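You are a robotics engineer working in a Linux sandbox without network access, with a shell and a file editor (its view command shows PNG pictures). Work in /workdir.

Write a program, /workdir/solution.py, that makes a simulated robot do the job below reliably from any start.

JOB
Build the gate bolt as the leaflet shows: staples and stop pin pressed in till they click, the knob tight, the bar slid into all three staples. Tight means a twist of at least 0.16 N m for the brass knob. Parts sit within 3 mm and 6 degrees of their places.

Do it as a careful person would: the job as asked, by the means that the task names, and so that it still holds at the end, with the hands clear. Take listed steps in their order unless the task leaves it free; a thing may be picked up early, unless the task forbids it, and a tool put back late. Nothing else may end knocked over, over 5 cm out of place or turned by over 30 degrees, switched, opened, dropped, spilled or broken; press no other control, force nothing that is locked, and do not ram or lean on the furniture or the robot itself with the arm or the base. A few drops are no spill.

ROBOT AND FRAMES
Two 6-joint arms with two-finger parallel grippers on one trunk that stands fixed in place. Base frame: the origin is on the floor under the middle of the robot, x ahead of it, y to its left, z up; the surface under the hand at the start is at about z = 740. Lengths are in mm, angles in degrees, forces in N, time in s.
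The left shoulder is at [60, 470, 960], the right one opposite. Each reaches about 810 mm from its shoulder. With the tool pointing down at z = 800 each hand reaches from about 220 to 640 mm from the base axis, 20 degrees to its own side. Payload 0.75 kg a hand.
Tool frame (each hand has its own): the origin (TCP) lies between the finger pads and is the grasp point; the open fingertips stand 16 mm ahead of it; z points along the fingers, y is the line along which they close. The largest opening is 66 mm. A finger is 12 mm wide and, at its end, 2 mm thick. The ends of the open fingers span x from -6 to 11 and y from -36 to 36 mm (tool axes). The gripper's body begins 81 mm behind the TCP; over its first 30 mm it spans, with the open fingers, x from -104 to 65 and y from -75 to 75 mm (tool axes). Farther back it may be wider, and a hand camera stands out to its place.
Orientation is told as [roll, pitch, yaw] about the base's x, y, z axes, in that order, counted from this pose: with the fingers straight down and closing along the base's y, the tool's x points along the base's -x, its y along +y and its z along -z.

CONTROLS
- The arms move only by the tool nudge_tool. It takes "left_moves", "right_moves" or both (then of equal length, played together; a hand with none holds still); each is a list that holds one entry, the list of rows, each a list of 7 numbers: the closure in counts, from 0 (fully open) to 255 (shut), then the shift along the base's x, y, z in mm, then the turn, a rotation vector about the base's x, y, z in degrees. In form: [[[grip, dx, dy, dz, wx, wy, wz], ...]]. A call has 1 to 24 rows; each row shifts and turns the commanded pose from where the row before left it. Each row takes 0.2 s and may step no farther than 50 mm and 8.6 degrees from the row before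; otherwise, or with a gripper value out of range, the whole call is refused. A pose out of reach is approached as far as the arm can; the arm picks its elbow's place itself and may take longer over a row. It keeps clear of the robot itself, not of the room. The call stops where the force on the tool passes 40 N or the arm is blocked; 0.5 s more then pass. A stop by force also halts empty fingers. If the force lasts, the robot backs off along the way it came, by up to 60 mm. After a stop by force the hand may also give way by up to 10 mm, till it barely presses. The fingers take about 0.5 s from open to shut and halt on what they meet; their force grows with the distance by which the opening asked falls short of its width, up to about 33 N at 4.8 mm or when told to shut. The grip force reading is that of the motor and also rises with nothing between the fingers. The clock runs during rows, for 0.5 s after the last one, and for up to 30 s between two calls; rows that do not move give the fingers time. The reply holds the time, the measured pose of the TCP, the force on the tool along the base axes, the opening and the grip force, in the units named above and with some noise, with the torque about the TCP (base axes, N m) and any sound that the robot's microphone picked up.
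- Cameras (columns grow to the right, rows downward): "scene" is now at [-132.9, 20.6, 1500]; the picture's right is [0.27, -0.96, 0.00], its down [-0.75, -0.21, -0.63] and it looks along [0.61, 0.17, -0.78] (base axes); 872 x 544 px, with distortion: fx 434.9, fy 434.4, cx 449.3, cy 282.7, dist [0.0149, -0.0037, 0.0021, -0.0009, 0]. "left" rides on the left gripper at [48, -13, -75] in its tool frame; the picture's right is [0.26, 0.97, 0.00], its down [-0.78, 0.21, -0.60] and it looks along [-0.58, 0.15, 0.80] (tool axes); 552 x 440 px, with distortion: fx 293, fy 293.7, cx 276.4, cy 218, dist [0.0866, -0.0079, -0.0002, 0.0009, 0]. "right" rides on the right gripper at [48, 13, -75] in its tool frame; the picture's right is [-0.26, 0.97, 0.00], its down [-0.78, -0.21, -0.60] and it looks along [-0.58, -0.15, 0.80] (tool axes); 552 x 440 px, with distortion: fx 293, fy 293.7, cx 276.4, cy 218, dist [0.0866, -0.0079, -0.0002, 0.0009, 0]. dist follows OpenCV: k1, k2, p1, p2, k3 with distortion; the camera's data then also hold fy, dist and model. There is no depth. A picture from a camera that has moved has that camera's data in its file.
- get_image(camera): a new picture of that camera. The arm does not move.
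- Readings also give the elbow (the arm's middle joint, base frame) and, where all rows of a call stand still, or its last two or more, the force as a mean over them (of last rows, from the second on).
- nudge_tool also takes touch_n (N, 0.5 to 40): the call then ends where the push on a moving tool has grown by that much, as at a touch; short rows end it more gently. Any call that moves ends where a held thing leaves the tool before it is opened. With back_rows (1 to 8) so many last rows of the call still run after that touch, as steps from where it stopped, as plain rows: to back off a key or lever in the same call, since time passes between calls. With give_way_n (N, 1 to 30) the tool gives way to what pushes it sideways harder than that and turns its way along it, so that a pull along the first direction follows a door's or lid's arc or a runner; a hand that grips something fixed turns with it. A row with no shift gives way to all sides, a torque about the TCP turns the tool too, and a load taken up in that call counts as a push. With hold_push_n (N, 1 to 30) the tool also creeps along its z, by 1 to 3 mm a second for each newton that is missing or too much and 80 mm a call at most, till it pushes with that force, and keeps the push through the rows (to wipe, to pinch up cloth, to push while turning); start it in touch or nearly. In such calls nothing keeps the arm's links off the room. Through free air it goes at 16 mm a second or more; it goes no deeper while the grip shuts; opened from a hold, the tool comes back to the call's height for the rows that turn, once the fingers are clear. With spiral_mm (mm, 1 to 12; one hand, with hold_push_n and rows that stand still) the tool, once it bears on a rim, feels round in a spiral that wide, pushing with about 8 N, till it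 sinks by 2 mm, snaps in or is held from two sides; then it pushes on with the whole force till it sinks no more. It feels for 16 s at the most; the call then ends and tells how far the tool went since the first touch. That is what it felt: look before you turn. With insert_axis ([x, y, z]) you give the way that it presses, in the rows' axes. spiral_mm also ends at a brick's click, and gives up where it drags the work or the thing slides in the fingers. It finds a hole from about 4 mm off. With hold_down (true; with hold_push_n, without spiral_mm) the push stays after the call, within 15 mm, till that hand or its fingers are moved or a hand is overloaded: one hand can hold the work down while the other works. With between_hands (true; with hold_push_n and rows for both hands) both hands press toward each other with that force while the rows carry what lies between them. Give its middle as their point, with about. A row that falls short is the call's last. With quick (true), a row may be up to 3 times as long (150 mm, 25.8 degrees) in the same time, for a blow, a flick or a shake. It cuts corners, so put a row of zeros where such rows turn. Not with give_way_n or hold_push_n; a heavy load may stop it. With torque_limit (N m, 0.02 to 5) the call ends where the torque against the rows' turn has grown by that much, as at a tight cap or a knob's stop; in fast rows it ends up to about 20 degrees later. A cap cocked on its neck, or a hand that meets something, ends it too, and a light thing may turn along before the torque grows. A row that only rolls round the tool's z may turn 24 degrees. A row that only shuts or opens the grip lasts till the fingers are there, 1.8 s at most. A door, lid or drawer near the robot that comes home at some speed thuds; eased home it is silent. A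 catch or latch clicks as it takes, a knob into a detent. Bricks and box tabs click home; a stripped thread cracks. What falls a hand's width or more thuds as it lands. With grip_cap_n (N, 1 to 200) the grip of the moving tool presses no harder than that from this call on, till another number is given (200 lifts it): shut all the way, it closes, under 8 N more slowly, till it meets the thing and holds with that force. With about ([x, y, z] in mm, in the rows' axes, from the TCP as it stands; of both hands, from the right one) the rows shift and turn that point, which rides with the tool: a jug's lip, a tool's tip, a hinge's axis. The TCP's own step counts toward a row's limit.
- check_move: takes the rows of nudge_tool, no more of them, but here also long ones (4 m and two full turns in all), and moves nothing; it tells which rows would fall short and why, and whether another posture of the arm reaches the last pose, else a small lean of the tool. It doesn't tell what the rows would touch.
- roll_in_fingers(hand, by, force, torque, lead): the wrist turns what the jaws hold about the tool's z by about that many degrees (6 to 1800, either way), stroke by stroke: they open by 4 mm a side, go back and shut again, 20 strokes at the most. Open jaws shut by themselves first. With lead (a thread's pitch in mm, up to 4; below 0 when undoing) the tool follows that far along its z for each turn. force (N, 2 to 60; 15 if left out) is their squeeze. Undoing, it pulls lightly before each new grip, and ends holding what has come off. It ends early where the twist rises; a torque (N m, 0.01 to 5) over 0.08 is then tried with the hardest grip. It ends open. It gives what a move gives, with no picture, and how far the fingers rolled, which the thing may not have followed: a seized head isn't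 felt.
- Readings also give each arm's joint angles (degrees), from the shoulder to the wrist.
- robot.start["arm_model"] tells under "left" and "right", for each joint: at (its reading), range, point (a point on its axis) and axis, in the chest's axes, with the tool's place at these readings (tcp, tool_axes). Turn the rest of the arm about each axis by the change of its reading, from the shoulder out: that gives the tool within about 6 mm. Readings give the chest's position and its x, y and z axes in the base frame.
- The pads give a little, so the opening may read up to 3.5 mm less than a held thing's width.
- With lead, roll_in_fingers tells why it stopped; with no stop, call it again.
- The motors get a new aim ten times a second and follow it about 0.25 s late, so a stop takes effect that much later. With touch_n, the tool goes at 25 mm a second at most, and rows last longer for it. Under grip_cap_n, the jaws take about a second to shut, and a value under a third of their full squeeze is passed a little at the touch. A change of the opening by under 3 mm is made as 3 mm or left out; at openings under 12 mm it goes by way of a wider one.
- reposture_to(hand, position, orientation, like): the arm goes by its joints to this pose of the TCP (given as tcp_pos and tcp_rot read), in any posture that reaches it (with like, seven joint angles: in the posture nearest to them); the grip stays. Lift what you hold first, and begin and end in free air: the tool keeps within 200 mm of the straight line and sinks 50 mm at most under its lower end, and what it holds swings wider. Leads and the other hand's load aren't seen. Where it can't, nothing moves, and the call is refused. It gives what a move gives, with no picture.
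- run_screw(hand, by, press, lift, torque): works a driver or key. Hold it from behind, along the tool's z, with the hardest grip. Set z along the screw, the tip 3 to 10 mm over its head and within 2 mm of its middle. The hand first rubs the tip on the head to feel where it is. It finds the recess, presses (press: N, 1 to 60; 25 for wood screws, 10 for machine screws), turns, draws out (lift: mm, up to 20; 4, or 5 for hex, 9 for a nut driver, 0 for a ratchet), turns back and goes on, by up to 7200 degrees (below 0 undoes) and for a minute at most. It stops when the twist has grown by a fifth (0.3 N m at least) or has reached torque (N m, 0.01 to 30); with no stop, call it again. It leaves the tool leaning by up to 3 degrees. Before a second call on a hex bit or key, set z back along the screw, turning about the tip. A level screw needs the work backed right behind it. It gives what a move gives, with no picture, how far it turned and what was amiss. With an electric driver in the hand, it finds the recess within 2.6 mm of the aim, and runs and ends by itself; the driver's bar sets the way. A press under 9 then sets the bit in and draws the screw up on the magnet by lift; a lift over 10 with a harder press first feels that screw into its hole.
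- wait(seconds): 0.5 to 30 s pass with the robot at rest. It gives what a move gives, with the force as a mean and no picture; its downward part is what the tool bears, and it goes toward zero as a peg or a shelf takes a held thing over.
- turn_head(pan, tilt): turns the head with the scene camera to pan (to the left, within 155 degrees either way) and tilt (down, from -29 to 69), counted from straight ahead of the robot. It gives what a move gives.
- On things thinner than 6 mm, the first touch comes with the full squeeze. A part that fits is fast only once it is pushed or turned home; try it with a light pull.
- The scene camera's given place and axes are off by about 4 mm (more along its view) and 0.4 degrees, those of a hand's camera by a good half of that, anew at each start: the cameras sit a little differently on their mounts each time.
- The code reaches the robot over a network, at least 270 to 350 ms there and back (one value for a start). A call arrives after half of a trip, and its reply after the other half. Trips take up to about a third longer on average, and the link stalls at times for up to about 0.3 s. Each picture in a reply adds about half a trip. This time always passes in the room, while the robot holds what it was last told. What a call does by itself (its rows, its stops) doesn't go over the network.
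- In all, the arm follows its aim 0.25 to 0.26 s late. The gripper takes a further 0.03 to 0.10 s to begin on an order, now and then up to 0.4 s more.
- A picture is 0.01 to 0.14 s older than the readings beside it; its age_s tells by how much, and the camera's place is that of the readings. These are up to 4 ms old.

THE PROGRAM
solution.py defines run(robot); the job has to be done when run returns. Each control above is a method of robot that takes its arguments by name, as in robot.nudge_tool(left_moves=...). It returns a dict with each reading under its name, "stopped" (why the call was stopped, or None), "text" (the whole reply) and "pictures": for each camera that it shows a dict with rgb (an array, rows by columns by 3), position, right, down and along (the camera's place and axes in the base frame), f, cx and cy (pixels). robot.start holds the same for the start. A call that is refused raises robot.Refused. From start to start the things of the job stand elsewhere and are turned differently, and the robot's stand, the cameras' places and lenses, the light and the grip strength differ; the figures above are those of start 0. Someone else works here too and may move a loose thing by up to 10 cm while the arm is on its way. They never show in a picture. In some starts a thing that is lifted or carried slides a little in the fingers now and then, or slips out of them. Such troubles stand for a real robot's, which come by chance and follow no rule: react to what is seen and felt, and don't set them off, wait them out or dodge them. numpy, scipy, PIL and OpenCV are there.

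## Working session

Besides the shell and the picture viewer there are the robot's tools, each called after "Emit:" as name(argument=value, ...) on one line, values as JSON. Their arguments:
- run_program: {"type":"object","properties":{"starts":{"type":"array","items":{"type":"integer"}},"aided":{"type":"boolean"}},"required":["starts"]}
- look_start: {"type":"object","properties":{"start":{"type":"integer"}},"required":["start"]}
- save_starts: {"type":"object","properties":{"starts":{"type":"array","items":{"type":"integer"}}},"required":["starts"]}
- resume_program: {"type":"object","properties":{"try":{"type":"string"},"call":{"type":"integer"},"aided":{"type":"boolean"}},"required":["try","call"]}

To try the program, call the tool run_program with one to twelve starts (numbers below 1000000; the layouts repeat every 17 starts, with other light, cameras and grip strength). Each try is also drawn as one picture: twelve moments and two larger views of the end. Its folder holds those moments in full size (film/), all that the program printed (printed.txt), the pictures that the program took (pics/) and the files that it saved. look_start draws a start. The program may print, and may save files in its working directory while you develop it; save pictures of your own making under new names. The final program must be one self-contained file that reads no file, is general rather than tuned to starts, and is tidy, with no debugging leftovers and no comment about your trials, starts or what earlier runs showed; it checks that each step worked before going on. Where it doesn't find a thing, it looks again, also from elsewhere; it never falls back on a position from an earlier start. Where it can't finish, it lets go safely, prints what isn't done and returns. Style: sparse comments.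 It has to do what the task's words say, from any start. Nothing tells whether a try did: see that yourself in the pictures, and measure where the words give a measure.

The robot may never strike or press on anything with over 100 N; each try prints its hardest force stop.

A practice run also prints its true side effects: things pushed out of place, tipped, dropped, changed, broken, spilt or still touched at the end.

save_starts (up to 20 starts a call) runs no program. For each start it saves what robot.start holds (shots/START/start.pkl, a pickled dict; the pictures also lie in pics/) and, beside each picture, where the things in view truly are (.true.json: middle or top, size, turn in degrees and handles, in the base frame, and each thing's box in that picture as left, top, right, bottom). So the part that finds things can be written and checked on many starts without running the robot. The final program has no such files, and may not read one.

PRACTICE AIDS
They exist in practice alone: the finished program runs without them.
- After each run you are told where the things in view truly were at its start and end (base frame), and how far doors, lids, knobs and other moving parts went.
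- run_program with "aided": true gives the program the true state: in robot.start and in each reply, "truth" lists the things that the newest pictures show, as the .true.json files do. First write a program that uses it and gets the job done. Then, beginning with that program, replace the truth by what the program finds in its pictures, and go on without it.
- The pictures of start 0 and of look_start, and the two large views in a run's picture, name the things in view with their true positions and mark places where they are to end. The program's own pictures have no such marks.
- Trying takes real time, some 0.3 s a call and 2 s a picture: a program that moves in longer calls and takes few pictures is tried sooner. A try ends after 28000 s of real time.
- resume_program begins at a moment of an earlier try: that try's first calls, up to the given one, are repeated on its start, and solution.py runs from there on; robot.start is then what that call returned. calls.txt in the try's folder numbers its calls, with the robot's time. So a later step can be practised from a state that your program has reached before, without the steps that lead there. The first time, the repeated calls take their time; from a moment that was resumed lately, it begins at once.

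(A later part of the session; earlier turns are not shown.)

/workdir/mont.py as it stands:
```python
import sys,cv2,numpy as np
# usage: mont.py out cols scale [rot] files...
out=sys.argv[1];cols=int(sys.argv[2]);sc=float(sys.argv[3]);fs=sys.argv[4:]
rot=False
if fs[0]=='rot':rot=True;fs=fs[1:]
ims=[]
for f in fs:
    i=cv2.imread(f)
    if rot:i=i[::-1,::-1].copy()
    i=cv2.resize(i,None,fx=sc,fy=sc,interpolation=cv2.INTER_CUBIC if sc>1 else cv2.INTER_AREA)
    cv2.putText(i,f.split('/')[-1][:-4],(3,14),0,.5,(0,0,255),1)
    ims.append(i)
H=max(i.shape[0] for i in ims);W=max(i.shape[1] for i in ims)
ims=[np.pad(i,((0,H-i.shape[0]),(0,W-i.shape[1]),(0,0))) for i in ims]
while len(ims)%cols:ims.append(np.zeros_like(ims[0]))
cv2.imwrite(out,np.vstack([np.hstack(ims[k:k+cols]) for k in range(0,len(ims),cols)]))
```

```bash
cd /workdir; for s in 3 10 4 6; do echo == $s; grep -E '^#####|TROUBLE|\*\*\*|FINAL' runs/038_start$s/log.txt | grep -v torque | cut -c1-230; done
```

```text
== 3
##### find_the_board 0 t 0.0 real 0 cpu 1
##### find_the_parts 55 t 84.4 real 57 cpu 8
##### choose_an_arm 78 t 226.9 real 80 cpu 12
##### bring_the_board_within_reach 78 t 226.9 real 82 cpu 13
##### lay_the_back_plate_on_its_pegs 139 t 392.4 real 131 cpu 18
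##### lay_the_keeper_plate_on_its_pegs 174 t 460.6 real 157 cpu 20
##### press_staple_1_in 207 t 520.9 real 183 cpu 21
      *** 255 ['heard: snap'] None
##### press_staple_2_in 257 t 619.8 real 224 cpu 23
      *** 321 ['heard: snap'] None
##### press_staple_3_in 323 t 759.1 real 286 cpu 27
      *** 397 ['heard: snap'] None
##### start_the_bar 399 t 918.9 real 357 cpu 31
TROUBLE 413 start_the_bar the fingers did not get down to their place
      *** 446 ['heard: pop'] None
##### press_the_staple_home_again 457 t 1034.1 real 410 cpu 37
      *** 468 ['heard: snap'] None
##### press_the_staple_home_again 470 t 1057.9 real 421 cpu 37
      *** 483 [] stopped in row 4 (left hand): the force on the tool passed its limit at 40 N (the readings are from after the stop); the commanded pose is now the measured one
##### press_the_staple_home_again 533 t 1168.7 real 469 cpu 39
##### slide_the_bar_in 599 t 1285.9 real 513 cpu 40
##### set_the_knob 643 t 1377.0 real 552 cpu 42
##### tighten_the_knob 701 t 1498.6 real 601 cpu 49
##### bring_the_bar_back_to_its_place 871 t 1972.9 real 955 cpu 52
TROUBLE 974 bring_the_bar_back_to_its_place the bar does not slide home
##### press_the_stop_pin_in 1057 t 2369.7 real 1082 cpu 63
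      *** 1147 ['heard: snap'] None
FINAL [('back plate', [-10.0, -0.1, 2.0], 0), ('keeper plate', [101.2, -1.8, 2.0], 0), ('bar', [19.0, -0.7, 11.0], 0), ('staple', [35.0, -1.1, 6.0], 0), ('staple', [101.3, -0.8, 6.0], 0), ('staple', [-55.2, -0.2, 6.0], 0), ('knob'
== 10
##### find_the_board 0 t 0.0 real 0 cpu 0
##### find_the_parts 50 t 71.3 real 53 cpu 8
##### choose_an_arm 73 t 219.9 real 76 cpu 11
##### bring_the_board_within_reach 73 t 219.9 real 77 cpu 12
##### lay_the_back_plate_on_its_pegs 101 t 296.8 real 102 cpu 15
      *** 128 [] stopped in row 1 (left hand): the held thing left the tool; the commanded pose is now the measured one
TROUBLE 128 lay_the_back_plate_on_its_pegs the left arm was stopped: stopped in row 1 (left hand): the held thing left the tool; the commanded pose is now the measured one
      *** 164 [] stopped in row 3 (left hand): the held thing left the tool; the commanded pose is now the measured one
TROUBLE 164 lay_the_back_plate_on_its_pegs the left arm was stopped: stopped in row 3 (left hand): the held thing left the tool; the commanded pose is now the measured one
##### lay_the_keeper_plate_on_its_pegs 211 t 521.4 real 186 cpu 22
      *** 224 [] stopped in row 8 (left hand): the held thing left the tool; the commanded pose is now the measured one
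TROUBLE 224 lay_the_keeper_plate_on_its_pegs the left arm was stopped: stopped in row 8 (left hand): the held thing left the tool; the commanded pose is now the measured one
      *** 248 [] stopped in row 5 (left hand): the held thing left the tool; the commanded pose is now the measured one
TROUBLE 248 lay_the_keeper_plate_on_its_pegs the left arm was stopped: stopped in row 5 (left hand): the held thing left the tool; the commanded pose is now the measured one
##### press_staple_1_in 300 t 690.1 real 254 cpu 27
      *** 345 [] stopped in row 5 (left hand): the held thing left the tool; the commanded pose is now the measured one
TROUBLE 345 press_staple_1_in the left arm was stopped: stopped in row 5 (left hand): the held thing left the tool; the commanded pose is now the measured one
      *** 398 ['heard: snap'] None
##### press_staple_2_in 400 t 892.7 real 342 cpu 34
      *** 489 ['heard: snap'] None
##### press_staple_3_in 491 t 1070.1 real 423 cpu 39
      *** 567 ['heard: snap'] None
##### start_the_bar 569 t 1234.7 real 491 cpu 44
##### slide_the_bar_in 605 t 1303.3 real 521 cpu 46
      *** 623 ['heard: pop'] None
##### press_the_staple_home_again 633 t 1361.0 real 554 cpu 47
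      *** 646 ['heard: snap'] None
##### press_the_staple_home_again 648 t 1390.5 real 565 cpu 48
##### press_the_staple_home_again 707 t 1495.6 real 612 cpu 49
##### set_the_knob 764 t 1601.0 real 658 cpu 50
##### tighten_the_knob 827 t 1735.9 real 714 cpu 54
##### bring_the_bar_back_to_its_place 1014 t 2234.2 real 1068 cpu 56
##### press_the_stop_pin_in 1036 t 2280.2 real 1086 cpu 58
      *** 1053 [] stopped in row 5 (right hand): the held thing left the tool; the commanded pose is now the measured one
TROUBLE 1053 press_the_stop_pin_in the right arm was stopped: stopped in row 5 (right hand): the held thing left the tool; the commanded pose is now the measured one
TROUBLE 1140 press_the_stop_pin_in the pin is not in its place
      *** 1177 [] stopped in row 3 (left hand): the held thing left the tool; the commanded pose is now the measured one
TROUBLE 1177 press_the_stop_pin_in the left arm was stopped: stopped in row 3 (left hand): the held thing left the tool; the commanded pose is now the measured one
FINAL [('back plate', [-10.0, -0.3, 2.0], 0), ('keeper plate', [102.2, -0.1, 2.0], 0), ('bar', [20.0, -0.4, 11.0], 0), ('staple', [35.1, -0.4, 6.0], 0), ('staple', [102.2, -0.1, 6.0], 0), ('staple', [-54.1, -0.2, 6.0], 0), ('knob'
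== 4
##### find_the_board 0 t 0.0 real 0 cpu 1
##### find_the_parts 49 t 74.7 real 52 cpu 8
##### choose_an_arm 72 t 206.3 real 73 cpu 12
##### bring_the_board_within_reach 72 t 206.3 real 75 cpu 14
TROUBLE 85 bring_the_board_within_reach the fingers did not get down to their place
TROUBLE 147 bring_the_board_within_reach the left arm was stopped: it fell short
##### lay_the_back_plate_on_its_pegs 163 t 416.1 real 149 cpu 26
##### lay_the_keeper_plate_on_its_pegs 195 t 473.6 real 171 cpu 28
##### press_staple_1_in 227 t 530.3 real 196 cpu 29
      *** 271 ['heard: snap'] None
##### press_staple_2_in 273 t 617.8 real 235 cpu 30
      *** 347 ['heard: snap'] None
##### press_staple_3_in 349 t 783.1 real 304 cpu 34
      *** 419 ['heard: snap'] None
##### start_the_bar 421 t 936.4 real 373 cpu 37
##### slide_the_bar_in 462 t 1017.5 real 413 cpu 40
##### set_the_knob 492 t 1076.7 real 451 cpu 41
##### tighten_the_knob 584 t 1277.3 real 531 cpu 50
##### bring_the_bar_back_to_its_place 712 t 1670.9 real 794 cpu 52
##### press_the_stop_pin_in 786 t 1818.9 real 849 cpu 56
      *** 858 ['heard: snap'] None
FINAL [('back plate', [-10.0, 0.5, 2.0], 0), ('keeper plate', [102.1, 1.3, 2.0], 0), ('bar', [21.0, 0.1, 11.0], 0), ('staple', [35.1, -0.2, 6.0], 0), ('staple', [-55.1, 0.1, 6.0], 0), ('staple', [102.1, 0.3, 6.0], 0), ('knob', [3.
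== 6
##### find_the_board 0 t 0.0 real 0 cpu 1
##### find_the_parts 50 t 87.6 real 54 cpu 9
##### choose_an_arm 72 t 218.8 real 77 cpu 13
##### bring_the_board_within_reach 72 t 218.8 real 79 cpu 15
TROUBLE 79 bring_the_board_within_reach the bar has moved
##### lay_the_back_plate_on_its_pegs 260 t 654.7 real 254 cpu 44
      *** 275 [] stopped in row 4 (left hand): the force on the tool passed its limit at 40 N (the readings are from after the stop); the commanded pose is now the measured one
TROUBLE 275 lay_the_back_plate_on_its_pegs the left arm was stopped: stopped in row 4 (left hand): the force on the tool passed its limit at 40 N (the readings are from after the stop); the commanded pose is now the measured one
TROUBLE 285 lay_the_back_plate_on_its_pegs the fingers find no hold on the back plate
TROUBLE 293 lay_the_back_plate_on_its_pegs the fingers find no hold on the back plate
TROUBLE 301 lay_the_back_plate_on_its_pegs the fingers find no hold on the back plate
TROUBLE 309 lay_the_back_plate_on_its_pegs the fingers find no hold on the back plate
TROUBLE 317 lay_the_back_plate_on_its_pegs the fingers find no hold on the back plate
FINAL [('back plate', [378.3, 54.2, -26.0], 0), ('keeper plate', [209.0, 61.3, -26.0], 0), ('bar', [54.6, 126.0, -22.0], 0), ('staple', [-99.7, 104.6, -21.0], 90), ('staple', [60.6, -158.0, -21.0], 90), ('staple', [-229.1, -2.0, -
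```

```bash
cd /workdir; W=190 ./L 038_start3 'open_to' | sed -n '/^##### start_the_bar/,/^470/p' | head -110
```

```text
##### start_the_bar 399 t 918.9 real 357 cpu 31
=== ck start_the_bar 399
399 > fetch bar[357 382 753] (@[-163. 0. 11.])
    400-401 travel @[380.9 378.6 855.1] q[ 14. 22. 103. 2. 77. -50.] t925.1 
    402-403 travel @[345.2 365.1 855.8] q[ 21. 3. 129. -2. 46. 21.] t929.5 
  399-404 examine bar[357 382 753] => bar[353 379 760] cpu1.8
      fit[6]x26 s=0.75 n=483 d= [-0. -0.3 0.1 0.2 -0.1 -0.4]
      fit[4]x26 s=0.88 n=407 d= [ 2. -0.6 0.3 0.2 0.1 -1.4]
      fit[5]x26 s=0.78 n=501 d= [ 1.9 -0.7 0.6 20.8 -9.4 -1.3]
      fit[3]x26 s=0.47 n=372 d= [-2.1 2.4 7.6 -0.5 0.5 -1.3]
  404 > pick left bar[353 379 760] grip(z[ 0. 0. -1.],o32,w1.00) @[0. 0. 6.]
    405-406 travel @[356.2 377.1 812.4] q[ 17. 11. 129. -0. 39. -9.] t935.4 
    407-407 confirm View bar[353 379 760] 
        fit[4]x1 s=0.81 n=211 d= [-0.3 0.3 0.1 -0. -0.1 -0.1]
    407-409 settle @[355.8 377.4 784.5] 1.50 3 => True miss [-0.7 0.5 0.3 0.1 0.5 0.4] F[-0.4, -0.5, -0.9] 
    409-413 settle @[355.8 377.4 774.5] 1.00 0.70 => False miss [ 4.5 -1.1 1. -0.1 -0.7 0.2] F[-2.6, 1.3, -0.1] 
  404-413 pick => !! the fingers did not get down to their place 
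399-413 fetch => !! the fingers did not get down to their place cpu2.1
TROUBLE 413 start_the_bar the fingers did not get down to their place
413 > recover
  413 > let_go left
  413-416 let_go 
  416 > let_go right
  416-417 let_go 
      417-418 travel @[ 250. 480. 1050.] q[ -2. -32. 121. -1. 89. -2.] t956.9 
  417-419 review 
      fit[47]x6 s=0.83 n=206 d= [-0.4 0.2 0.1 0. -0.1 -1.5]
      fit[9]x6 s=1.00 n=130 d= [ 0. -0.3 -0. 0. -0. -0.2]
      fit[6]x6 s=0.81 n=115 d= [-2.8 -0.1 -0.2 -0. -0. -2.8]
  419 > seek
  419-419 seek 
413-419 recover 
419 > fetch bar[353 379 760] (@[-163. 0. 11.])
    420-421 travel @[357.2 356.5 862.1] q[ 22. 14. 114. -3. 66. -7.] t963.0 
    422-423 travel @[371.7 390.8 862.2] q[ 12. 18. 109. 4. 73. -81.] t967.4 
  419-424 examine bar[353 379 760] => bar[353 379 759] cpu2.2
      fit[6]x26 s=0.75 n=477 d= [-0.1 0.2 0.1 0. 0. 0.1]
      fit[4]x26 s=0.92 n=378 d= [-13.2 2.7 13.5 -1.4 0.6 -1.3]
      fit[5]x26 s=0.84 n=559 d= [ -9.5 3. 0.4 25.6 -11.7 -1.4]
      fit[3]x26 s=0.47 n=353 d= [-0.9 -2.1 -5.6 3.4 -1.5 -1.3]
  424 > pick left bar[353 379 759] grip(z[ 0. 0. -1.],o32,w1.00) @[0. 0. 6.]
    425-426 travel @[356.3 377.5 812.2] q[ 17. 10. 130. 1. 37. -12.] t975.9 
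    427-427 confirm View bar[353 379 760] 
        fit[4]x1 s=0.83 n=208 d= [-0.2 0.1 0.3 0. -0.1 -0.1]
    427-429 settle @[356.1 377.6 784.5] 1.50 3 => True miss [ 0.4 -0.8 -0.6 0. -0.3 -0. ] F[-0.8, -0.5, 0.4] 
    429-431 settle @[356.1 377.6 774.5] 1.00 0.70 => True miss [-0.2 0.3 0.2 -0.1 0.2 0.4] F[0.3, -0.9, -0.5] 
  424-433 pick 
419-433 fetch => @[-163. 0. 11.] cpu2.6
433-434 travel @[517.9 415.8 833.5] q[ 7. 32. 90. -0. 59. -80.] t992.0 
434-436 settle @[517.9 415.8 807.5] 1.50 2.50 => True miss [-0.2 0.8 -1.1 -0.3 -0.1 0.2] F[3.7, -0.8, -3.6] 
436-437 sight 
    fit[4]x2 s=0.66 n=202 d= [ 0.1 -0.3 -0.1 -0.8 0.1 0.1]
    fit[47]x2 s=0.90 n=154 d= [-0.5 0. -0.1 0.1 0. 0.2]
437-439 settle @[516.7 415.8 797.3] 0.80 1.00 [-86.5 0.3 13.5] => True miss [ 0.1 0.1 -0.2 0.3 0.1 -0. ] F[0.0, 0.1, -2.7] 
439-443 settle @[516.7 415.8 794.3] 0.70 0.60 [-86.5 0.3 13.5] 4 => False miss [ 1.4 -0.7 -0. 0.1 -0.3 0. ] F[-2.9, 0.6, -1.3] 
      *** 446 ['heard: pop'] None
  453-454 travel @[504.2 339.1 888.3] q[ 22. 29. 82. -15. 74. -63.] t1030.0 
       send 456 13 aim [ 20.4 43.1 57.3 -14.9 92.3 -128.5] q [ 20. 46.5 53.1 -14.2 95.6 -129.6] raw [20.0, 46.6, 0.0, 53.1, -14.2, 95.6, -129.6] ["left joints allow a turn about the tool's z
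  455-456 travel @[541.2 343.7 888.4] q[ 20. 47. 53. -14. 96. -130.] t1034.1 
452-457 see_bar bar[523 337 779] (([..],hole)) => -79.76 
    fit[47]x6 s=0.74 n=195 d= [ 0.2 0. -0.2 -0. 0. 0.1]
    fit[1]x6 s=1.00 n=12 d= [ 0.7 -4.5 -0. -0. 0. -0. ]

##### press_the_staple_home_again 457 t 1034.1 real 410 cpu 37
=== ck press_the_staple_home_again 457
457 > press [525. 311.8 792.4]
       send 458 0 aim [ 20.4 43.1 57.3 -14.9 92.3 -128.5] q [ 20. 46.4 53.2 -14.2 95.6 -129.6] raw [20.0, 46.5, 0.0, 53.1, -14.3, 95.6, -129.6] ["left joints allow a turn about the tool's z 
  458-459 travel @[521.9 310.1 838.6] q[ 19. 33. 84. -1. 62. -131.] t1038.9 
  459-460 settle @[521.9 310.1 818.6] 1.20 2 [ 3.5 0. 16.2] => True miss [-0.2 0.7 -1.2 -0.1 0.1 0.2] F[2.6, -1.6, -0.5] 
  460-466 lower @[521.9 310.1 808.6] [ 3.5 0. 16.2] => -0.36 miss [ 0.1 0.3 0.3 -0. 0.1 0.1] F[0.6, -0.1, -0.5] 
      *** 468 ['heard: snap'] None
457-470 press => (790.87,True) 

##### press_the_staple_home_again 470 t 1057.9 real 421 cpu 37
=== ck press_the_staple_home_again 470
470 > press [532.1 222.1 792.3]
```

```bash
cd /workdir; W=150 ./L 038_start3 'open_to|travel|send|=== ck' | sed -n '/^##### slide_the_bar_in/,/^TROUBLE 974/p' | grep -v "^ *fit\[\(47\|9\|6\)\]"| head -150
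```

```text
##### slide_the_bar_in 599 t 1285.9 real 513 cpu 40
599-603 see_bar bar[523 337 779] (([..],hole)) => -79.66 
    fit[1]x6 s=1.00 n=12 d= [ 0.6 -4.6 0. 0. 0. -0. ]
603 > slide bar[523 337 779] 99.36
  605-606 settle @[514.9 441.7 805.8] 1.50 3 => True miss [-0.5 0.8 0.4 -0.2 0.2 0.1] F[-2.2, -1.1, -0.5] 
  606-610 settle @[514.9 441.7 793.8] 1.20 1.00 => False miss [-1.6 -0.1 -0.1 0.1 0.4 0.4] F[1.7, 0.4, -1.3] 
  610-622 shove @[514.9 441.7 793.8] [ 0.1 -1. 0. ] 104.36 => 104.27 
603-624 slide 
624-629 see_bar bar[531 239 779] (([..],hole)) => 18.58 
    fit[1]x6 s=0.91 n=12 d= [ 0.1 -4. -0. -0. -0. 0. ]
629 > slide bar[531 239 779] 1.12
  631-632 settle @[522.3 343.6 805.9] 1.50 3 => True miss [ 0.4 0.8 -0.2 -0.2 0.1 0.1] F[-3.7, -0.4, 0.1] 
  632-633 settle @[522.3 343.6 793.9] 1.20 1.00 => True miss [ 0.7 0. 0.5 -0.1 -0.1 0.1] F[-2.8, 1.3, -1.1] 
  633-636 shove @[522.3 343.6 793.9] [ 0.1 -1. -0. ] 6.12 => 6.46 
629-638 slide 
638-643 see_bar bar[531 238 779] (([..],hole)) => 19.25 
    fit[1]x6 s=0.88 n=12 d= [-0.3 0.8 -0. -0. -0. 0. ]

##### set_the_knob 643 t 1377.0 real 552 cpu 42
643 > fetch knob[309 11 753] 
  643-647 examine knob[309 11 753] => knob[298 4 754] 
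      fit[4]x18 s=0.81 n=120 d= [ 0.1 0.3 0.6 0.1 1.1 -3.1]
  647 > move knob[298 4 754] (grip(z[ 0.77 0. -0.64],o42,w1.00),grip(z[ 0.77 0. -0.64],o35,w0.80))
    647-647 plan_move knob[298 4 754] (grip(z[ 0.77 0. -0.64],o42,w1.00),grip(z[ 0.77 0. -0.64],o35,w0.80)) () => (left,grip(z[0.98 0. 0.21],o42,w0.83
    647 > pick left knob[298 4 754] grip(z[0.98 0. 0.21],o42,w0.83) @[-12.8 0. 13. ]
      651-651 confirm View knob[299 4 754] 
          fit[4]x1 s=0.77 n=116 d= [0.2 0.2 0. 0. 0. 0.2]
      651-654 settle @[303.2 11.2 773.2] 1.50 3 => True miss [ 0.2 -1.1 0.5 -0.1 0. 0. ] F[-1.1, 1.6, -1.5] 
      654-658 settle @[303.2 11.2 763.2] 1.00 0.70 => False miss [-0.5 0.2 -0.3 0. 0.1 -0.1] F[1.0, -1.9, 0.7] 
    647-660 pick 
    660 > put_down left @[317. 88. 740.]
      661-663 settle @[321.2 95.2 768. ] 2 => True miss [-1.4 -0. -0.7 0.3 0.3 -0. ] F[1.1, -2.3, -1.2] 
      663-666 lower @[321.2 95.2 763. ] => -0.20 miss [ 0.3 -0. 0.1 0.3 -0.1 -0.3] F[-2.1, 4.0, -2.2] 
    660-668 put_down 
  647-668 move => True cpu4.6
  668-673 examine knob[317 88 753] => knob[314 90 753] 
      fit[4]x9 s=0.86 n=138 d= [ -5.1 1.8 0.1 0.1 -0. -25.1]
  673 > pick left knob[314 90 753] grip(z[ 0.77 0. -0.64],o42,w1.00) @[-12.8 0. 13. ]
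    676-676 confirm View knob[314 90 753] 
        fit[4]x1 s=0.94 n=99 d= [-0.2 0. -0.1 -0. -0. -0.1]
    676-677 settle @[323.4 106.4 770.7] 1.50 3 => True miss [ 0.6 1.1 -0.3 -0.6 0.1 0.2] F[0.4, -0.2, -0.7] 
    677-679 settle @[323.4 106.4 760.7] 1.00 0.70 => True miss [-0.2 0.1 0.1 0.4 -0.3 -0.2] F[2.0, -1.5, -1.5] 
  673-681 pick 
643-681 fetch => @[ 1.3 -0.3 17. ] cpu6.6
681 > insert @[ 1.3 -0.3 17. ] 7 6.30 3
  683-684 settle @[528.7 263.1 833.4] 2 3 => True miss [-0.1 0.9 0.3 0.1 0.4 -0.5] F[-2.5, 0.5, -1.1] 
  684-685 sight 
      fit[4]x2 s=0.87 n=94 d= [ 0.1 0.9 -0.9 1.1 0.2 -0. ]
  685-687 settle @[528.8 262.9 827.3] 0.70 1.50 [25.9 0.2 30.6] => True miss [-0.4 -0.2 -0.7 0.3 -0.1 0.1] F[1.2, 0.1, -2.1] 
  687-693 lower @[528.8 262.9 820.3] [25.9 0.2 30.6] => 2.95 miss [-0.4 0.7 -3.1 0.7 -0.2 -0.1] F[2.1, 0.9, -0.8] 
681-693 insert 
695-701 see_knob knob[529 256 803] => 5.68 
    fit[4]x2 s=0.77 n=99 d= [ 0.1 -0. 1. -0.3 0.5 0. ]

##### tighten_the_knob 701 t 1498.6 real 601 cpu 49
701 > tighten
  705-707 settle @[529.5 255.7 824.1] 0.70 1.20 [0. 0. 0.] 5 => True miss [ 0.1 0.6 0.1 -0.2 0.1 0.3] F[3.6, -1.6, -1.0] 
  709-727 turn_knob [-0. -0. -0. -0. -0. -1.] 0.12 => 0.09 
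  731-736 settle @[529.5 255.7 823.3] 0.70 1.20 [0. 0. 0.] 5 => False miss [-0.1 -0.4 -0.6 -0.3 0.9 0.1] F[5.9, -2.2, -2.2] 
  738-756 turn_knob [-0. -0. -0. -0. -0. -1.] 0.08 => 0.11 
  760-765 settle @[529.5 255.7 822.4] 0.70 1.20 [0. 0. 0.] 5 => False miss [-0.7 0.2 0.7 -0.1 1. -0. ] F[7.0, -3.1, -0.4] 
  767-799 turn_knob [-0. -0. -0. -0. -0. -1.] 0.12 => 0.10 
  803-805 settle @[529.5 255.7 821.5] 0.70 1.20 [0. 0. 0.] 5 => True miss [-0.2 0.5 0. 0.4 0.1 0.2] F[0.7, -1.0, -0.7] 
  807-812 turn_knob [-0. -0. -0. -0. -0. -1.] 0.12 => 0 
  816-816 settle @[529.5 255.7 820.6] 0.70 1.20 [0. 0. 0.] 5 => True miss [-0.4 0.2 0.9 0.7 1.3 -0. ] F[6.9, -3.7, -1.9] 
  818-823 turn_knob [-0. -0. -0. -0. -0. -1.] 0.12 => 0 
  827-829 settle @[529.5 255.7 819.8] 0.70 1.20 [0. 0. 0.] 5 => True miss [ 0.1 -0.6 0.5 0.4 0.3 0. ] F[2.1, -1.7, -1.1] 
  831-849 turn_knob [-0. -0. -0. -0. -0. -1.] 0.12 => 0.06 
  853-855 settle @[529.5 255.7 818.9] 0.70 1.20 [0. 0. 0.] 5 => True miss [ 0.5 -0.4 -0.3 0.2 0. 0. ] F[-3.5, 1.0, -1.0] 
      *** 861 [] stopped in row 12 (left hand): the torque grew by the amount asked; the commanded pose is now the measured one
  857-864 turn_knob [-0. -0. -0. -0. -0. -1.] 0.12 => 0.28 
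  866-871 see_knob knob[530 259 798] => -0.01 
      fit[4]x2 s=0.92 n=99 d= [ 0.4 2.7 -0. -2.2 -0.3 0. ]
701-871 tighten cpu2.4

##### bring_the_bar_back_to_its_place 871 t 1972.9 real 955 cpu 52
871-875 see_bar bar[531 241 779] (([..],brass),([..],brass),([..],brass),([..],metal)) => 15.49 
    fit[4]x6 s=0.86 n=59 d= [-0.9 8.7 0. -0. -0. 0. ]
875 > slide bar[531 241 779] 4.21
  877-878 settle @[522.7 346.2 806. ] 1.50 3 => True miss [ 0.4 0.5 0.6 -0.2 -0. 0. ] F[-0.5, -1.3, -1.9] 
  878-882 settle @[522.7 346.2 794. ] 1.20 1.00 => False miss [-1.2 -0.6 0.7 -0.1 0.3 -0.2] F[-4.0, 2.6, -0.7] 
  882-888 shove @[522.7 346.2 794. ] [ 0.1 -1. -0. ] 9.21 => 8.82 
875-890 slide 
890-895 see_bar bar[531 238 779] (([..],brass),([..],brass),([..],brass),([..],metal)) => 18.15 
    fit[4]x6 s=0.90 n=60 d= [-0.5 6.1 0. -0. -0. 0. ]
895 > slide bar[531 238 779] 1.55
  897-898 settle @[523.2 343.4 806.1] 1.50 3 => True miss [ 0.2 0.8 -0.8 0.1 0.1 -0.2] F[-2.5, 0.1, -0.6] 
  898-899 settle @[523.2 343.4 794.1] 1.20 1.00 => True miss [ 0.3 -0. 0.9 -0.3 0.1 0.4] F[-0.6, -0.1, -1.3] 
  899-901 shove @[523.2 343.4 794.1] [ 0.1 -1. -0. ] 6.55 => 6.21 
895-903 slide 
903-908 see_bar bar[531 239 779] (([..],brass),([..],brass),([..],brass),([..],metal)) => 18.17 
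    fit[4]x6 s=0.81 n=59 d= [-0.1 1.2 0. -0. -0. 0. ]
908 > slide bar[531 239 779] 1.53
  910-911 settle @[523.1 343.5 806. ] 1.50 3 => True miss [-0.6 1.1 0.9 -0.1 -0. -0.1] F[-2.6, 1.1, -1.2] 
  911-912 settle @[523.1 343.5 794. ] 1.20 1.00 => True miss [ 1.1 0.4 -0.1 0.2 0.1 -0.2] F[-4.8, 1.6, -0.3] 
  912-915 shove @[523.1 343.5 794. ] [ 0.1 -1. -0. ] 6.53 => 6.20 
908-917 slide 
917-922 see_bar bar[531 238 779] (([..],brass),([..],brass),([..],brass),([..],metal)) => 18.12 
    fit[4]x6 s=0.83 n=59 d= [ 0.3 -3.7 -0. -0. -0. -0. ]
922 > slide bar[531 238 779] 1.58
  924-925 settle @[523.1 343.4 806.2] 1.50 3 => True miss [ 0.2 1.4 0.3 -0.3 -0.2 -0.1] F[-0.3, 0.8, -1.3] 
  925-926 settle @[523.1 343.4 794.2] 1.20 1.00 => True miss [ 0.4 -0.2 -0.9 0.1 0.1 -0.1] F[-3.9, 0.4, -0.7] 
  926-929 shove @[523.1 343.4 794.2] [ 0.1 -1. -0. ] 6.58 => 6.80 
922-931 slide 
931-936 see_bar bar[531 238 779] (([..],brass),([..],brass),([..],brass),([..],metal)) => 18.48 
    fit[4]x6 s=0.85 n=60 d= [-0.5 6.4 0. -0. -0. 0. ]
936 > slide bar[531 238 779] 1.22
  938-939 settle @[522.9 343. 806. ] 1.50 3 => True miss [ 0.8 0.1 0.1 0.1 -0. -0.2] F[-6.5, 1.8, -0.7] 
  939-943 settle @[522.9 343. 794. ] 1.20 1.00 => False miss [-0.9 0.6 -0.9 0.2 0.2 0.1] F[2.4, -1.2, -0.3] 
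  943-945 shove @[522.9 343. 794. ] [ 0.1 -1. -0. ] 6.22 => 5.77 
936-947 slide 
947-952 see_bar bar[531 238 779] (([..],brass),([..],brass),([..],brass),([..],metal)) => 18.51 
    fit[4]x6 s=0.84 n=58 d= [-0.5 5.7 0. -0. -0. -0. ]
952 > slide bar[531 238 779] 1.19
  954-955 settle @[523.2 343. 806.2] 1.50 3 => True miss [-0.3 1. 0.1 0.1 -0.1 -0.1] F[1.8, -0.1, -1.0] 
  955-957 settle @[523.2 343. 794.2] 1.20 1.00 => True miss [-0.4 0.3 -0.3 0. 0.5 0.1] F[1.4, -0.5, -1.4] 
  957-959 shove @[523.2 343. 794.2] [ 0.1 -1. -0. ] 6.19 => 6.03 
952-961 slide 
961-966 see_bar bar[531 238 779] (([..],brass),([..],brass),([..],brass),([..],metal)) => 18.45 
    fit[4]x6 s=0.84 n=58 d= [ 0.2 -3.9 -0. -0. -0. 0. ]
966 > slide bar[531 238 779] 1.25
  968-969 settle @[523.3 343. 806. ] 1.50 3 => True miss [-0.9 1.2 -0.7 0.1 0.1 0.1] F[-2.7, 1.4, -0.1] 
  969-970 settle @[523.3 343. 794. ] 1.20 1.00 => True miss [ 0.1 0.3 0.9 -0. 0.2 0.2] F[1.0, -0.2, -1.9] 
  970-972 shove @[523.3 343. 794. ] [ 0.1 -1. -0. ] 6.25 => 6.11 
966-974 slide 
TROUBLE 974 bring_the_bar_back_to_its_place the bar does not slide home
```

```bash
cd /workdir; W=150 ./L 038_start10 'open_to|travel|send|=== ck' | sed -n '/^##### start_the_bar/,/^##### press_the_staple/p' | grep -v "^ *fit\[\(47\|9\|6\)\]"| tail -22;  W=150 ./L 038_start10 'open_to|travel|send|=== ck' | sed -n '/^TROUBLE 1053/,/^TROUBLE 1177/p' | grep -v "^ *fit\[\(47\|9\|6\|5[0-9]\)\]\|let_go" | cut -c1-140 | tail -64
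```

```text
569-583 fetch => @[-163. 0. 11.] 
584-585 settle @[483.4 356.5 807.3] 1.50 2.50 => True miss [-0.9 0.4 -0.4 -0.1 0.2 0.3] F[-0.2, 0.9, -2.8] 
585-586 sight 
    fit[4]x2 s=0.68 n=204 d= [-0. -0.5 0.2 -0.6 -0.1 0.1]
586-587 settle @[483.4 356.6 796.9] 0.80 1.00 [-86.7 0.1 13.3] => True miss [ 0. 0.6 0.1 0.1 -0. -0.1] F[2.7, -0.8, -3.0] 
587-591 settle @[483.4 356.6 793.9] 0.70 0.60 [-86.7 0.1 13.3] 4 => False miss [-2.4 0.6 -1.6 -0. 0.4 -0. ] F[3.8, -0.8, -3.6] 
600-605 see_bar bar[490 276 779] (([..],hole)) => -79.18 
    fit[1]x6 s=1.00 n=12 d= [ 0.7 -4.7 0. -0. 0. -0. ]

##### slide_the_bar_in 605 t 1303.3 real 521 cpu 46
605-609 see_bar bar[490 276 779] (([..],hole)) => -79.15 
    fit[1]x6 s=0.98 n=12 d= [ 0.7 -5. 0. 0. 0. -0. ]
609 > slide bar[490 276 779] 98.85
  611-612 settle @[481.6 381. 806.3] 1.50 3 => True miss [ 0.5 1.3 -0.1 0.2 -0.3 -0. ] F[-3.2, 0.6, -1.2] 
  612-613 settle @[481.6 381. 794.3] 1.20 1.00 => True miss [-0.1 1.1 -0.6 -0.1 0.4 -0. ] F[0.4, -0.7, -0.4] 
      *** 623 ['heard: pop'] None
  613-626 shove @[481.6 381. 794.3] [ 0.1 -1. 0. ] 103.85 => 104.64 
609-628 slide 
628-633 see_bar bar[497 176 779] (([..],hole)) => 20.76 
    fit[1]x6 s=0.95 n=12 d= [ 0.4 -5.3 0. -0. 0. 0. ]

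##### press_the_staple_home_again 633 t 1361.0 real 554 cpu 47
    1069-1069 plan_move pin[ 353 -257 748] (grip(z[ 0.77 0. -0.64],o32,w1.00),grip(z[ 0.77 0. -0.64],o25,w0.80)) () => (right,grip(z[1. 0. 0
    1069 > pick right pin[ 353 -257 748] grip(z[1. 0. 0.],o32,w1.00) @[-5. 0. 8.]
      1072-1072 confirm View pin[ 352 -255 748] 
          fit[2]x1 s=0.48 n=74 d= [-0.7 1.4 -0.1 0. 0. -0.3]
      1072-1073 settle @[ 356. -261.7 768.9] 1.50 3 => True miss [ 0. -1.3 -0.6 -0.4 0.2 -0.4] F[0.3, 0.6, -1.5] 
      1073-1074 settle @[ 356. -261.7 758.9] 1.00 0.70 => True miss [-0.3 0.1 0.1 0.2 -0.2 0.1] F[-1.1, 0.6, -0.8] 
    1069-1076 pick 
    1076 > put_down right @[295. 44. 740.]
      1078-1081 settle @[298.9 50.7 764.1] 2 => True miss [ 0.2 -0.4 1.3 0.1 0.2 0.1] F[0.2, 1.6, -1.7] 
      1081-1091 lower @[298.9 50.7 759.1] => 0.30 miss [-0.2 -0. -0.6 -0. -0. 0.1] F[6.3, 11.9, -1.4] 
    1076-1093 put_down 
  1069-1093 move => True 
  1093-1099 examine pin[295 44 748] => pin[297 46 748] 
      fit[5]x22 s=0.31 n=138 d= [ 1.7 -1.9 0.1 -0. -0. 23.6]
      fit[2]x22 s=0.62 n=97 d= [ 1.3 2.4 0.2 0. -0. -3.1]
  1099 > pick left pin[297 46 748] grip(z[ 0.77 0. -0.64],o32,w1.00) @[-5. 0. 8.]
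    1102-1102 confirm View pin[297 48 748] 
        fit[2]x1 s=0.51 n=66 d= [ 0.3 1.3 -0.1 -0. 0. 2.4]
    1102-1103 settle @[305.5 62.4 766.3] 1.50 3 => True miss [-0.8 -0.6 -0.4 0.1 0.3 -0.2] F[3.7, -3.3, -0.5] 
    1103-1105 settle @[305.5 62.4 756.3] 1.00 0.70 => True miss [-0.4 -0. 0.3 -0.1 0.1 -0.1] F[-1.7, 1.5, -0.5] 
  1099-1107 pick 
1065-1107 fetch => @[-125. 0. 0.] cpu3.8
1107 > insert @[-125. 0. 0.] 12 8 4
  1109-1110 settle @[485.7 329.5 812.4] 2 3 => True miss [-0.2 -0.5 0.5 -0.2 -0.1 -0.3] F[-2.7, -0.7, 0.9] 
  1110-1111 sight 
      fit[2]x2 s=0.54 n=59 d= [ 0.1 0.6 -2. 0.4 -0.2 -0. ]
  1111-1112 settle @[485.9 330. 807.6] 0.70 1.50 [23.2 0.2 28.8] => True miss [ 0. 0.1 -0.5 -0. 0.3 -0.2] F[-1.9, 0.0, -0.5] 
  1112-1120 lower @[485.9 330. 796.6] [23.2 0.2 28.8] => 0.37 miss [-0.3 0.2 -0.3 -0.5 -0.1 -0.4] F[-4.6, -0.8, 5.2] 
1107-1120 insert 
1122 > press [486.5 322.5 791.8]
  1124-1126 settle @[483.4 320.8 818. ] 1.20 2 [ 3.5 0. 16.2] => True miss [-0.8 0.4 -0.8 0.2 0.2 -0.2] F[1.1, -0.9, -0.3] 
  1126-1136 lower @[483.4 320.8 808. ] [ 3.5 0. 16.2] => -0.19 miss [-0.2 -0.1 0.1 0.3 -0.1 -0. ] F[-0.3, 0.7, -1.6] 
1122-1140 press => (782.69,False) 
TROUBLE 1140 press_the_stop_pin_in the pin is not in its place
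1140 > recover
  1143-1146 review 
  1146 > seek
    1151-1155 examine pin[500 730 748] 
        fit[5]x22 s=0.00 n=133 d= [-1.2 -0.2 -0. -0. -0. 0.3]
        fit[2]x22 s=0.00 n=92 d= [ 0.1 -1.3 0. -0. 0. 0.3]
    1155-1159 examine pin[346 385 748] cpu2.0
        fit[5]x43 s=0.41 n=204 d= [ 2.1 0.2 1.3 0.7 -11. 23. ]
        fit[2]x43 s=0.25 n=97 d= [ 2.2 2.3 0.1 1.8 0.6 -0.8]
    1159-1163 examine pin[500 319 748] => pin[486 322 780] 
        fit[5]x43 s=0.29 n=145 d= [ 0.2 -2.4 -8.8 -0.2 -1.3 6.8]
        fit[2]x43 s=0.65 n=77 d= [ 0.8 -0.5 -6.1 -2.9 -0. 0.6]
  1146-1163 seek cpu5.4
1140-1163 recover cpu6.0
1163 > fetch pin[486 322 780] 
  1163-1167 examine pin[486 322 780] => pin[486 322 781] cpu1.7
      fit[5]x43 s=0.30 n=130 d= [ 4.1 2.3 9.1 2.9 1.5 -16.1]
      fit[2]x43 s=0.77 n=66 d= [-0.6 0.2 -5.1 7. 4.3 0.6]
  1167 > move pin[486 322 781] (grip(z[ 0.77 0. -0.64],o32,w1.00),grip(z[ 0.77 0. -0.64],o25,w0.80))
    1167-1167 plan_move pin[486 322 781] (grip(z[ 0.77 0. -0.64],o32,w1.00),grip(z[ 0.77 0. -0.64],o25,w0.80)) () => (left,grip(z[ 0.04 -0.1
    1167 > pick left pin[486 322 781] grip(z[ 0.04 -0.15 0.99],o31,w0.33) @[ 2.1 -1.1 20. ]
      1171-1171 confirm View pin[489 321 781] 
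          fit[2]x1 s=0.45 n=42 d= [ 2.4 -1. 0. 0. 0. -0.4]
      1171-1174 settle @[491.1 323. 812.8] 1.50 3 => True miss [ 0.7 -0.3 -1.6 0.8 -0.1 -0.4] F[-6.6, 2.3, -1.2] 
      1174-1175 settle @[491.1 323. 802.8] 1.00 0.70 => True miss [ 0.3 0.5 0.7 0.1 -0. 0.5] F[-0.8, 0.6, -1.9] 
      *** 1177 [] stopped in row 3 (left hand): the held thing left the tool; the commanded pose is now the measured one
    1167-1177 pick => !! the left arm was stopped: stopped in row 3 (left hand): the held thing left the tool; the commanded pose is now the
  1167-1177 move => !! the left arm was stopped: stopped in row 3 (left hand): the held thing left the tool; the commanded pose is now the m
1163-1177 fetch => !! the left arm was stopped: stopped in row 3 (left hand): the held thing left the tool; the commanded pose is now the me
TROUBLE 1177 press_the_stop_pin_in the left arm was stopped: stopped in row 3 (left hand): the held thing left the tool; the commanded pose 
```

```bash
cd /workdir; head -c 600 runs/038_start4/calls.txt; W=170 ./L 038_start4 'open_to|=== ck' | sed -n '/^##### bring_the_board/,/^##### lay_the_back/p' | grep -v "^ *fit\[\|let_go" | cut -c1-170 | grep -B7 -A1 TROUBLE;  W=190 ./L 038_start6 'open_to|=== ck|send' | sed -n '/^##### bring_the_board/,/^TROUBLE 293/p' | grep -v "^ *fit\[\|let_go\|settle\|travel\|confirm\|sight_mark\|lower" | cut -c1-150
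```

```text
1 1.2 s turn_head
2 5.5 s nudge_tool
3 9.1 s nudge_tool
4 9.4 s get_image
5 15.6 s nudge_tool
6 15.9 s get_image
7 22.1 s nudge_tool
8 25.5 s nudge_tool
9 25.8 s get_image
10 31.0 s nudge_tool
11 31.3 s get_image
12 37.7 s nudge_tool
13 41.3 s nudge_tool
14 41.6 s get_image
15 47.6 s nudge_tool
16 48.0 s get_image
17 54.1 s nudge_tool
18 59.7 s nudge_tool
19 60.9 s nudge_tool
20 61.3 s get_image
21 67.4 s nudge_tool
22 68.6 s nudge_tool
23 68.9 s get_image
24 74.7 s nudge_tool
25 78.1 s nudge_tool
26 78.4 s get_image
27 84.1 s nudge_tool
28 84.4 s get_image
29 90.7 s nudge_tool
30 96.3 s nudge  76 > pick left bar[495 350 745] grip(z[ 0. 0. -1.],o32,w1.00) @[0. 0. 6.]
    77-79 travel @[495.9 346.9 798. ] q[ 17. 34. 92. -1. 53. -66.] t227.9 
    80-80 confirm View bar[496 351 746] 
    80-81 settle @[496.2 347.1 770.2] 1.50 3 => True miss [ 0.2 0.2 -0.6 0.2 0.3 0.3] F[5.2, -2.3, -1.8] 
    81-85 settle @[496.2 347.1 760.2] 1.00 0.70 => False miss [-3.3 0.7 -1.1 0.2 0.7 0. ] F[0.9, -0.2, -0.6] 
  76-85 pick => !! the fingers did not get down to their place 
76-85 move => !! the fingers did not get down to their place cpu2.0
TROUBLE 85 bring_the_board_within_reach the fingers did not get down to their place
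85 > recover
--
       send 141 29 aim [ 19.3 12.7 138.8 135.4 23.3 62.8] q [ 20.1 11.2 138.2 130.8 19.6 68.6] raw [20.1, 11.2, 0.0, 138.1, 130.6, 19.7, 68.7] ["left joints allow a turn 
  139-141 travel @[426.6 291.8 842.2] q[ 20. 11. 138. 131. 20. 69.] t355.0 
  142-142 sight_mark View board[478 160 759] => True 
  142-145 travel @[420.5 128.1 854.7] q[ 58. 63. 44. -37. 111. -46.] t370.7 
  146-146 sight_mark View board[478 160 759] => True 
  146-147 travel @[530.6 279.8 846.6] => !! the left arm was stopped: it fell short q[ 58. 48. 40. -45. 125. -60.] t374.0 
139-147 calibrate left 4 => !! the left arm was stopped: it fell short cpu1.8
TROUBLE 147 bring_the_board_within_reach the left arm was stopped: it fell short
147 > recover
##### bring_the_board_within_reach 72 t 218.8 real 79 cpu 15
72-76 examine bar[361 225 752] => bar[363 226 746] 
76 > move bar[363 226 746] (grip(z[ 0. 0. -1.],o32,w1.00),grip(z[ 0. 0. -1.],o27,w0.80)) 
  76-76 plan_move bar[363 226 746] (grip(z[ 0. 0. -1.],o32,w1.00),grip(z[ 0. 0. -1.],o27,w0.80)) => (left,grip(z[ 0. 0. -1.],o32,w1.00),@[0. 0. 6.],@[
  76 > pick left bar[363 226 746] grip(z[ 0. 0. -1.],o32,w1.00) @[0. 0. 6.]
  76-79 pick => !! the bar has moved 
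76-79 move => !! the bar has moved cpu2.2
TROUBLE 79 bring_the_board_within_reach the bar has moved
79 > recover
  83-85 review 
  85 > seek
  85-85 seek 
79-85 recover 
85-90 examine back plate[447 383 751] => back plate[440 379 757] 
90 > move back plate[440 379 757] (grip(z[ 0. 0. -1.],o66,w1.00),grip(z[ 0. 0. -1.],o66,w1.00)) 
  90-90 plan_move back plate[440 379 757] (grip(z[ 0. 0. -1.],o66,w1.00),grip(z[ 0. 0. -1.],o66,w1.00)) => (left,grip(z[ 0.28 0. -0.96],o66,w0.77),@[0
  90 > pick left back plate[440 379 757] grip(z[ 0.28 0. -0.96],o66,w0.77) @[0. 0. 0.]
  90-97 pick 
  97 > put_down left @[383. 528. 740.]
  97-106 put_down 
90-106 move => True cpu3.1
106-111 examine bar[363 226 746] 
111 > seek
  113-117 examine bar[375 283 746] => bar[349 294 747] 
111-117 seek 
117 > move bar[349 294 747] (grip(z[ 0. 0. -1.],o32,w1.00),grip(z[ 0. 0. -1.],o27,w0.80)) 
  117-117 plan_move bar[349 294 747] (grip(z[ 0. 0. -1.],o32,w1.00),grip(z[ 0. 0. -1.],o27,w0.80)) => (left,grip(z[ 0. 0. -1.],o32,w1.00),@[0. 0. 6.],
  117 > pick left bar[349 294 747] grip(z[ 0. 0. -1.],o32,w1.00) @[0. 0. 6.]
  117-126 pick 
  126 > put_down left @[295. 242. 740.]
  126-137 put_down 
117-137 move => True cpu2.8
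137-142 examine keeper plate[414 24 749] => keeper plate[418 24 742] 
142 > move keeper plate[418 24 742] (grip(z[ 0. 0. -1.],o66,w1.00),grip(z[ 0. 0. -1.],o66,w1.00)) 
  142-142 plan_move keeper plate[418 24 742] (grip(z[ 0. 0. -1.],o66,w1.00),grip(z[ 0. 0. -1.],o66,w1.00)) => (left,grip(z[ 0. 0. -1.],o66,w1.00),@[0.
  142 > pick left keeper plate[418 24 742] grip(z[ 0. 0. -1.],o66,w1.00) @[0. 0. 0.]
  142-154 pick 
  154 > put_down left @[361. 396. 740.]
  154-164 put_down 
142-164 move => True cpu4.9
164-169 examine staple[386 121 747] => staple[386 121 747] 
169 > move staple[386 121 747] (grip(z[ 0.77 0. -0.64],o48,w1.00),grip(z[ 0.77 0. -0.64],o41,w0.80)) 
  169-169 plan_move staple[386 121 747] (grip(z[ 0.77 0. -0.64],o48,w1.00),grip(z[ 0.77 0. -0.64],o41,w0.80)) => (left,grip(z[1. 0. 0.],o48,w1.00),@[-
  169 > pick left staple[386 121 747] grip(z[1. 0. 0.],o48,w1.00) @[-1.1 0. 7. ]
  169-177 pick 
  177 > put_down left @[581. 242. 740.]
  177-187 put_down 
169-187 move => True cpu3.4
187 > pull (left,complex128,complex128,)
  208-211 calibrate left 0 
187-211 pull 
211 > pull (left,complex128,complex128,((complex128,complex128),(complex128,complex128),(complex128,complex128),(complex128,complex128)))
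  227-230 calibrate left 0 
211-230 pull 
230 > pull (left,complex128,complex128,)
  245-248 calibrate left 0 
230-248 pull 
248-260 calibrate left 4 cpu1.6

##### lay_the_back_plate_on_its_pegs 260 t 654.7 real 254 cpu 44
260 > fetch back plate[383 528 742] (@[-10. 0. 0.],@[-10. 0. 0.])
  260-264 examine back plate[383 528 742] 
  264 > seek
    266-270 examine back plate[374 564 742] => back plate[372 565 744] 
  264-270 seek 
  270 > pick left back plate[372 565 744] grip(z[ 0. 0. -1.],o66,w1.00) @[0. 0. 0.]
      *** 275 [] stopped in row 4 (left hand): the force on the tool passed its limit at 40 N (the readings are from after the stop); the commanded po
  270-275 pick => !! the left arm was stopped: stopped in row 4 (left hand): the force on the tool passed its limit at 40 N (the readings are from aft
260-275 fetch => !! the left arm was stopped: stopped in row 4 (left hand): the force on the tool passed its limit at 40 N (the readings are from afte
TROUBLE 275 lay_the_back_plate_on_its_pegs the left arm was stopped: stopped in row 4 (left hand): the force on the tool passed its limit at 40 N (the
275 > recover
  279-281 review 
  281 > seek
  281-281 seek 
275-281 recover 
281 > fetch back plate[372 565 743] (@[-10. 0. 0.],@[-10. 0. 0.])
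  281-285 examine back plate[372 565 743] => back plate[372 565 744] 
  285 > move back plate[372 565 744] (grip(z[ 0. 0. -1.],o66,w1.00),grip(z[ 0. 0. -1.],o66,w1.00),grip(z[-0.14 0. -0.99],o66,w0.89))
  285-285 move => !! the fingers find no hold on the back plate 
281-285 fetch => !! the fingers find no hold on the back plate 
TROUBLE 285 lay_the_back_plate_on_its_pegs the fingers find no hold on the back plate
285 > recover
  287-289 review 
  289 > seek
  289-289 seek 
285-289 recover 
289 > fetch back plate[372 565 744] (@[-10. 0. 0.],@[-10. 0. 0.])
  289-293 examine back plate[372 565 744] => back plate[372 565 743] 
  293 > move back plate[372 565 743] (grip(z[ 0. 0. -1.],o66,w1.00),grip(z[ 0. 0. -1.],o66,w1.00),grip(z[-0.14 0. -0.99],o66,w0.89))
  293-293 move => !! the fingers find no hold on the back plate 
289-293 fetch => !! the fingers find no hold on the back plate 
TROUBLE 293 lay_the_back_plate_on_its_pegs the fingers find no hold on the back plate
```

```bash
cd /workdir; ls runs/038_start6/ | grep -E "f02[5-9]|f00(79|85)" | tr '\n' ' '; python3 mont.py v/a.png 3 0.6 runs/038_start6/f0085_review0.jpg runs/038_start6/f0264_examine0.jpg runs/038_start6/f0270_examine0.jpg runs/038_start6/f027[1-4]_confirm0.jpg runs/038_start6/f0285_examine0.jpg runs/038_start6/f0281_review0.jpg; W=170 ./L 038_start6 'open_to|=== ck' | sed -n '/^260 > fetch/,/^TROUBLE 275/p'
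```

```text
f0079_confirm0.jpg f0085_review0.jpg f0251_sight_mark0.jpg f0253_sight_mark0.jpg f0256_sight_mark0.jpg f0260_sight_mark0.jpg f0264_examine0.jpg f0264_examine1.jpg f0270_examine0.jpg f0270_examine1.jpg f0273_confirm0.jpg f0281_review0.jpg f0285_examine0.jpg f0285_examine1.jpg f0289_review0.jpg f0293_examine0.jpg f0293_examine1.jpg f0297_review0.jpg 260 > fetch back plate[383 528 742] (@[-10. 0. 0.],@[-10. 0. 0.])
    260-261 travel @[401.8 512.9 844.5] q[ -0. 22. 106. -10. 71. -87.] t661.1 
    262-263 travel @[364.1 519.1 845.2] q[-10. 5. 129. 5. 44. -41.] t665.4 
  260-264 examine back plate[383 528 742] 
      fit[9]x2 s=0.16 n=491 d= [-2.7 1.9 3.7 14.2 -2.2 -1.7]
  264 > seek
    264-265 travel @[357.4 503.5 950.7] q[ 1. -1. 115. -9. 73. -54.] t668.9 
      266-267 travel @[366.7 542.3 844.8] q[ -5. 10. 123. -12. 53. -56.] t671.8 
      268-269 travel @[396.4 564.8 844.9] q[ -9. 23. 106. -10. 67. -121.] t676.0 
    266-270 examine back plate[374 564 742] => back plate[372 565 744] 
        fit[9]x2 s=0.83 n=582 d= [-0.1 1.1 1.2 -0.5 0.1 -0.9]
  264-270 seek 
  270 > pick left back plate[372 565 744] grip(z[ 0. 0. -1.],o66,w1.00) @[0. 0. 0.]
    270-272 travel @[375.6 566.7 796.4] q[-18. 15. 127. 7. 35. 2.] t684.8 
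    273-273 confirm View back plate[372 565 743] 
        fit[9]x1 s=0.82 n=247 d= [ 0.1 -0.1 -0.3 0.1 -0.1 0. ]
    273-274 settle @[375.7 566.5 768.1] 1.50 3 => True miss [-0.6 0.5 -1.9 -0.2 0.3 -0.1] F[-4.8, -1.5, 3.7] 
      *** 275 [] stopped in row 4 (left hand): the force on the tool passed its limit at 40 N (the readings are from after the stop); the commanded pose is now the measur
    274-275 settle @[375.7 566.5 758.1] 1.00 0.70 => !! the left arm was stopped: stopped in row 4 (left hand): the force on the tool passed its limit at 40 N (the readin
  270-275 pick => !! the left arm was stopped: stopped in row 4 (left hand): the force on the tool passed its limit at 40 N (the readings are from after the stop); the co
260-275 fetch => !! the left arm was stopped: stopped in row 4 (left hand): the force on the tool passed its limit at 40 N (the readings are from after the stop); the com
TROUBLE 275 lay_the_back_plate_on_its_pegs the left arm was stopped: stopped in row 4 (left hand): the force on the tool passed its limit at 40 N (the readings are from a
```

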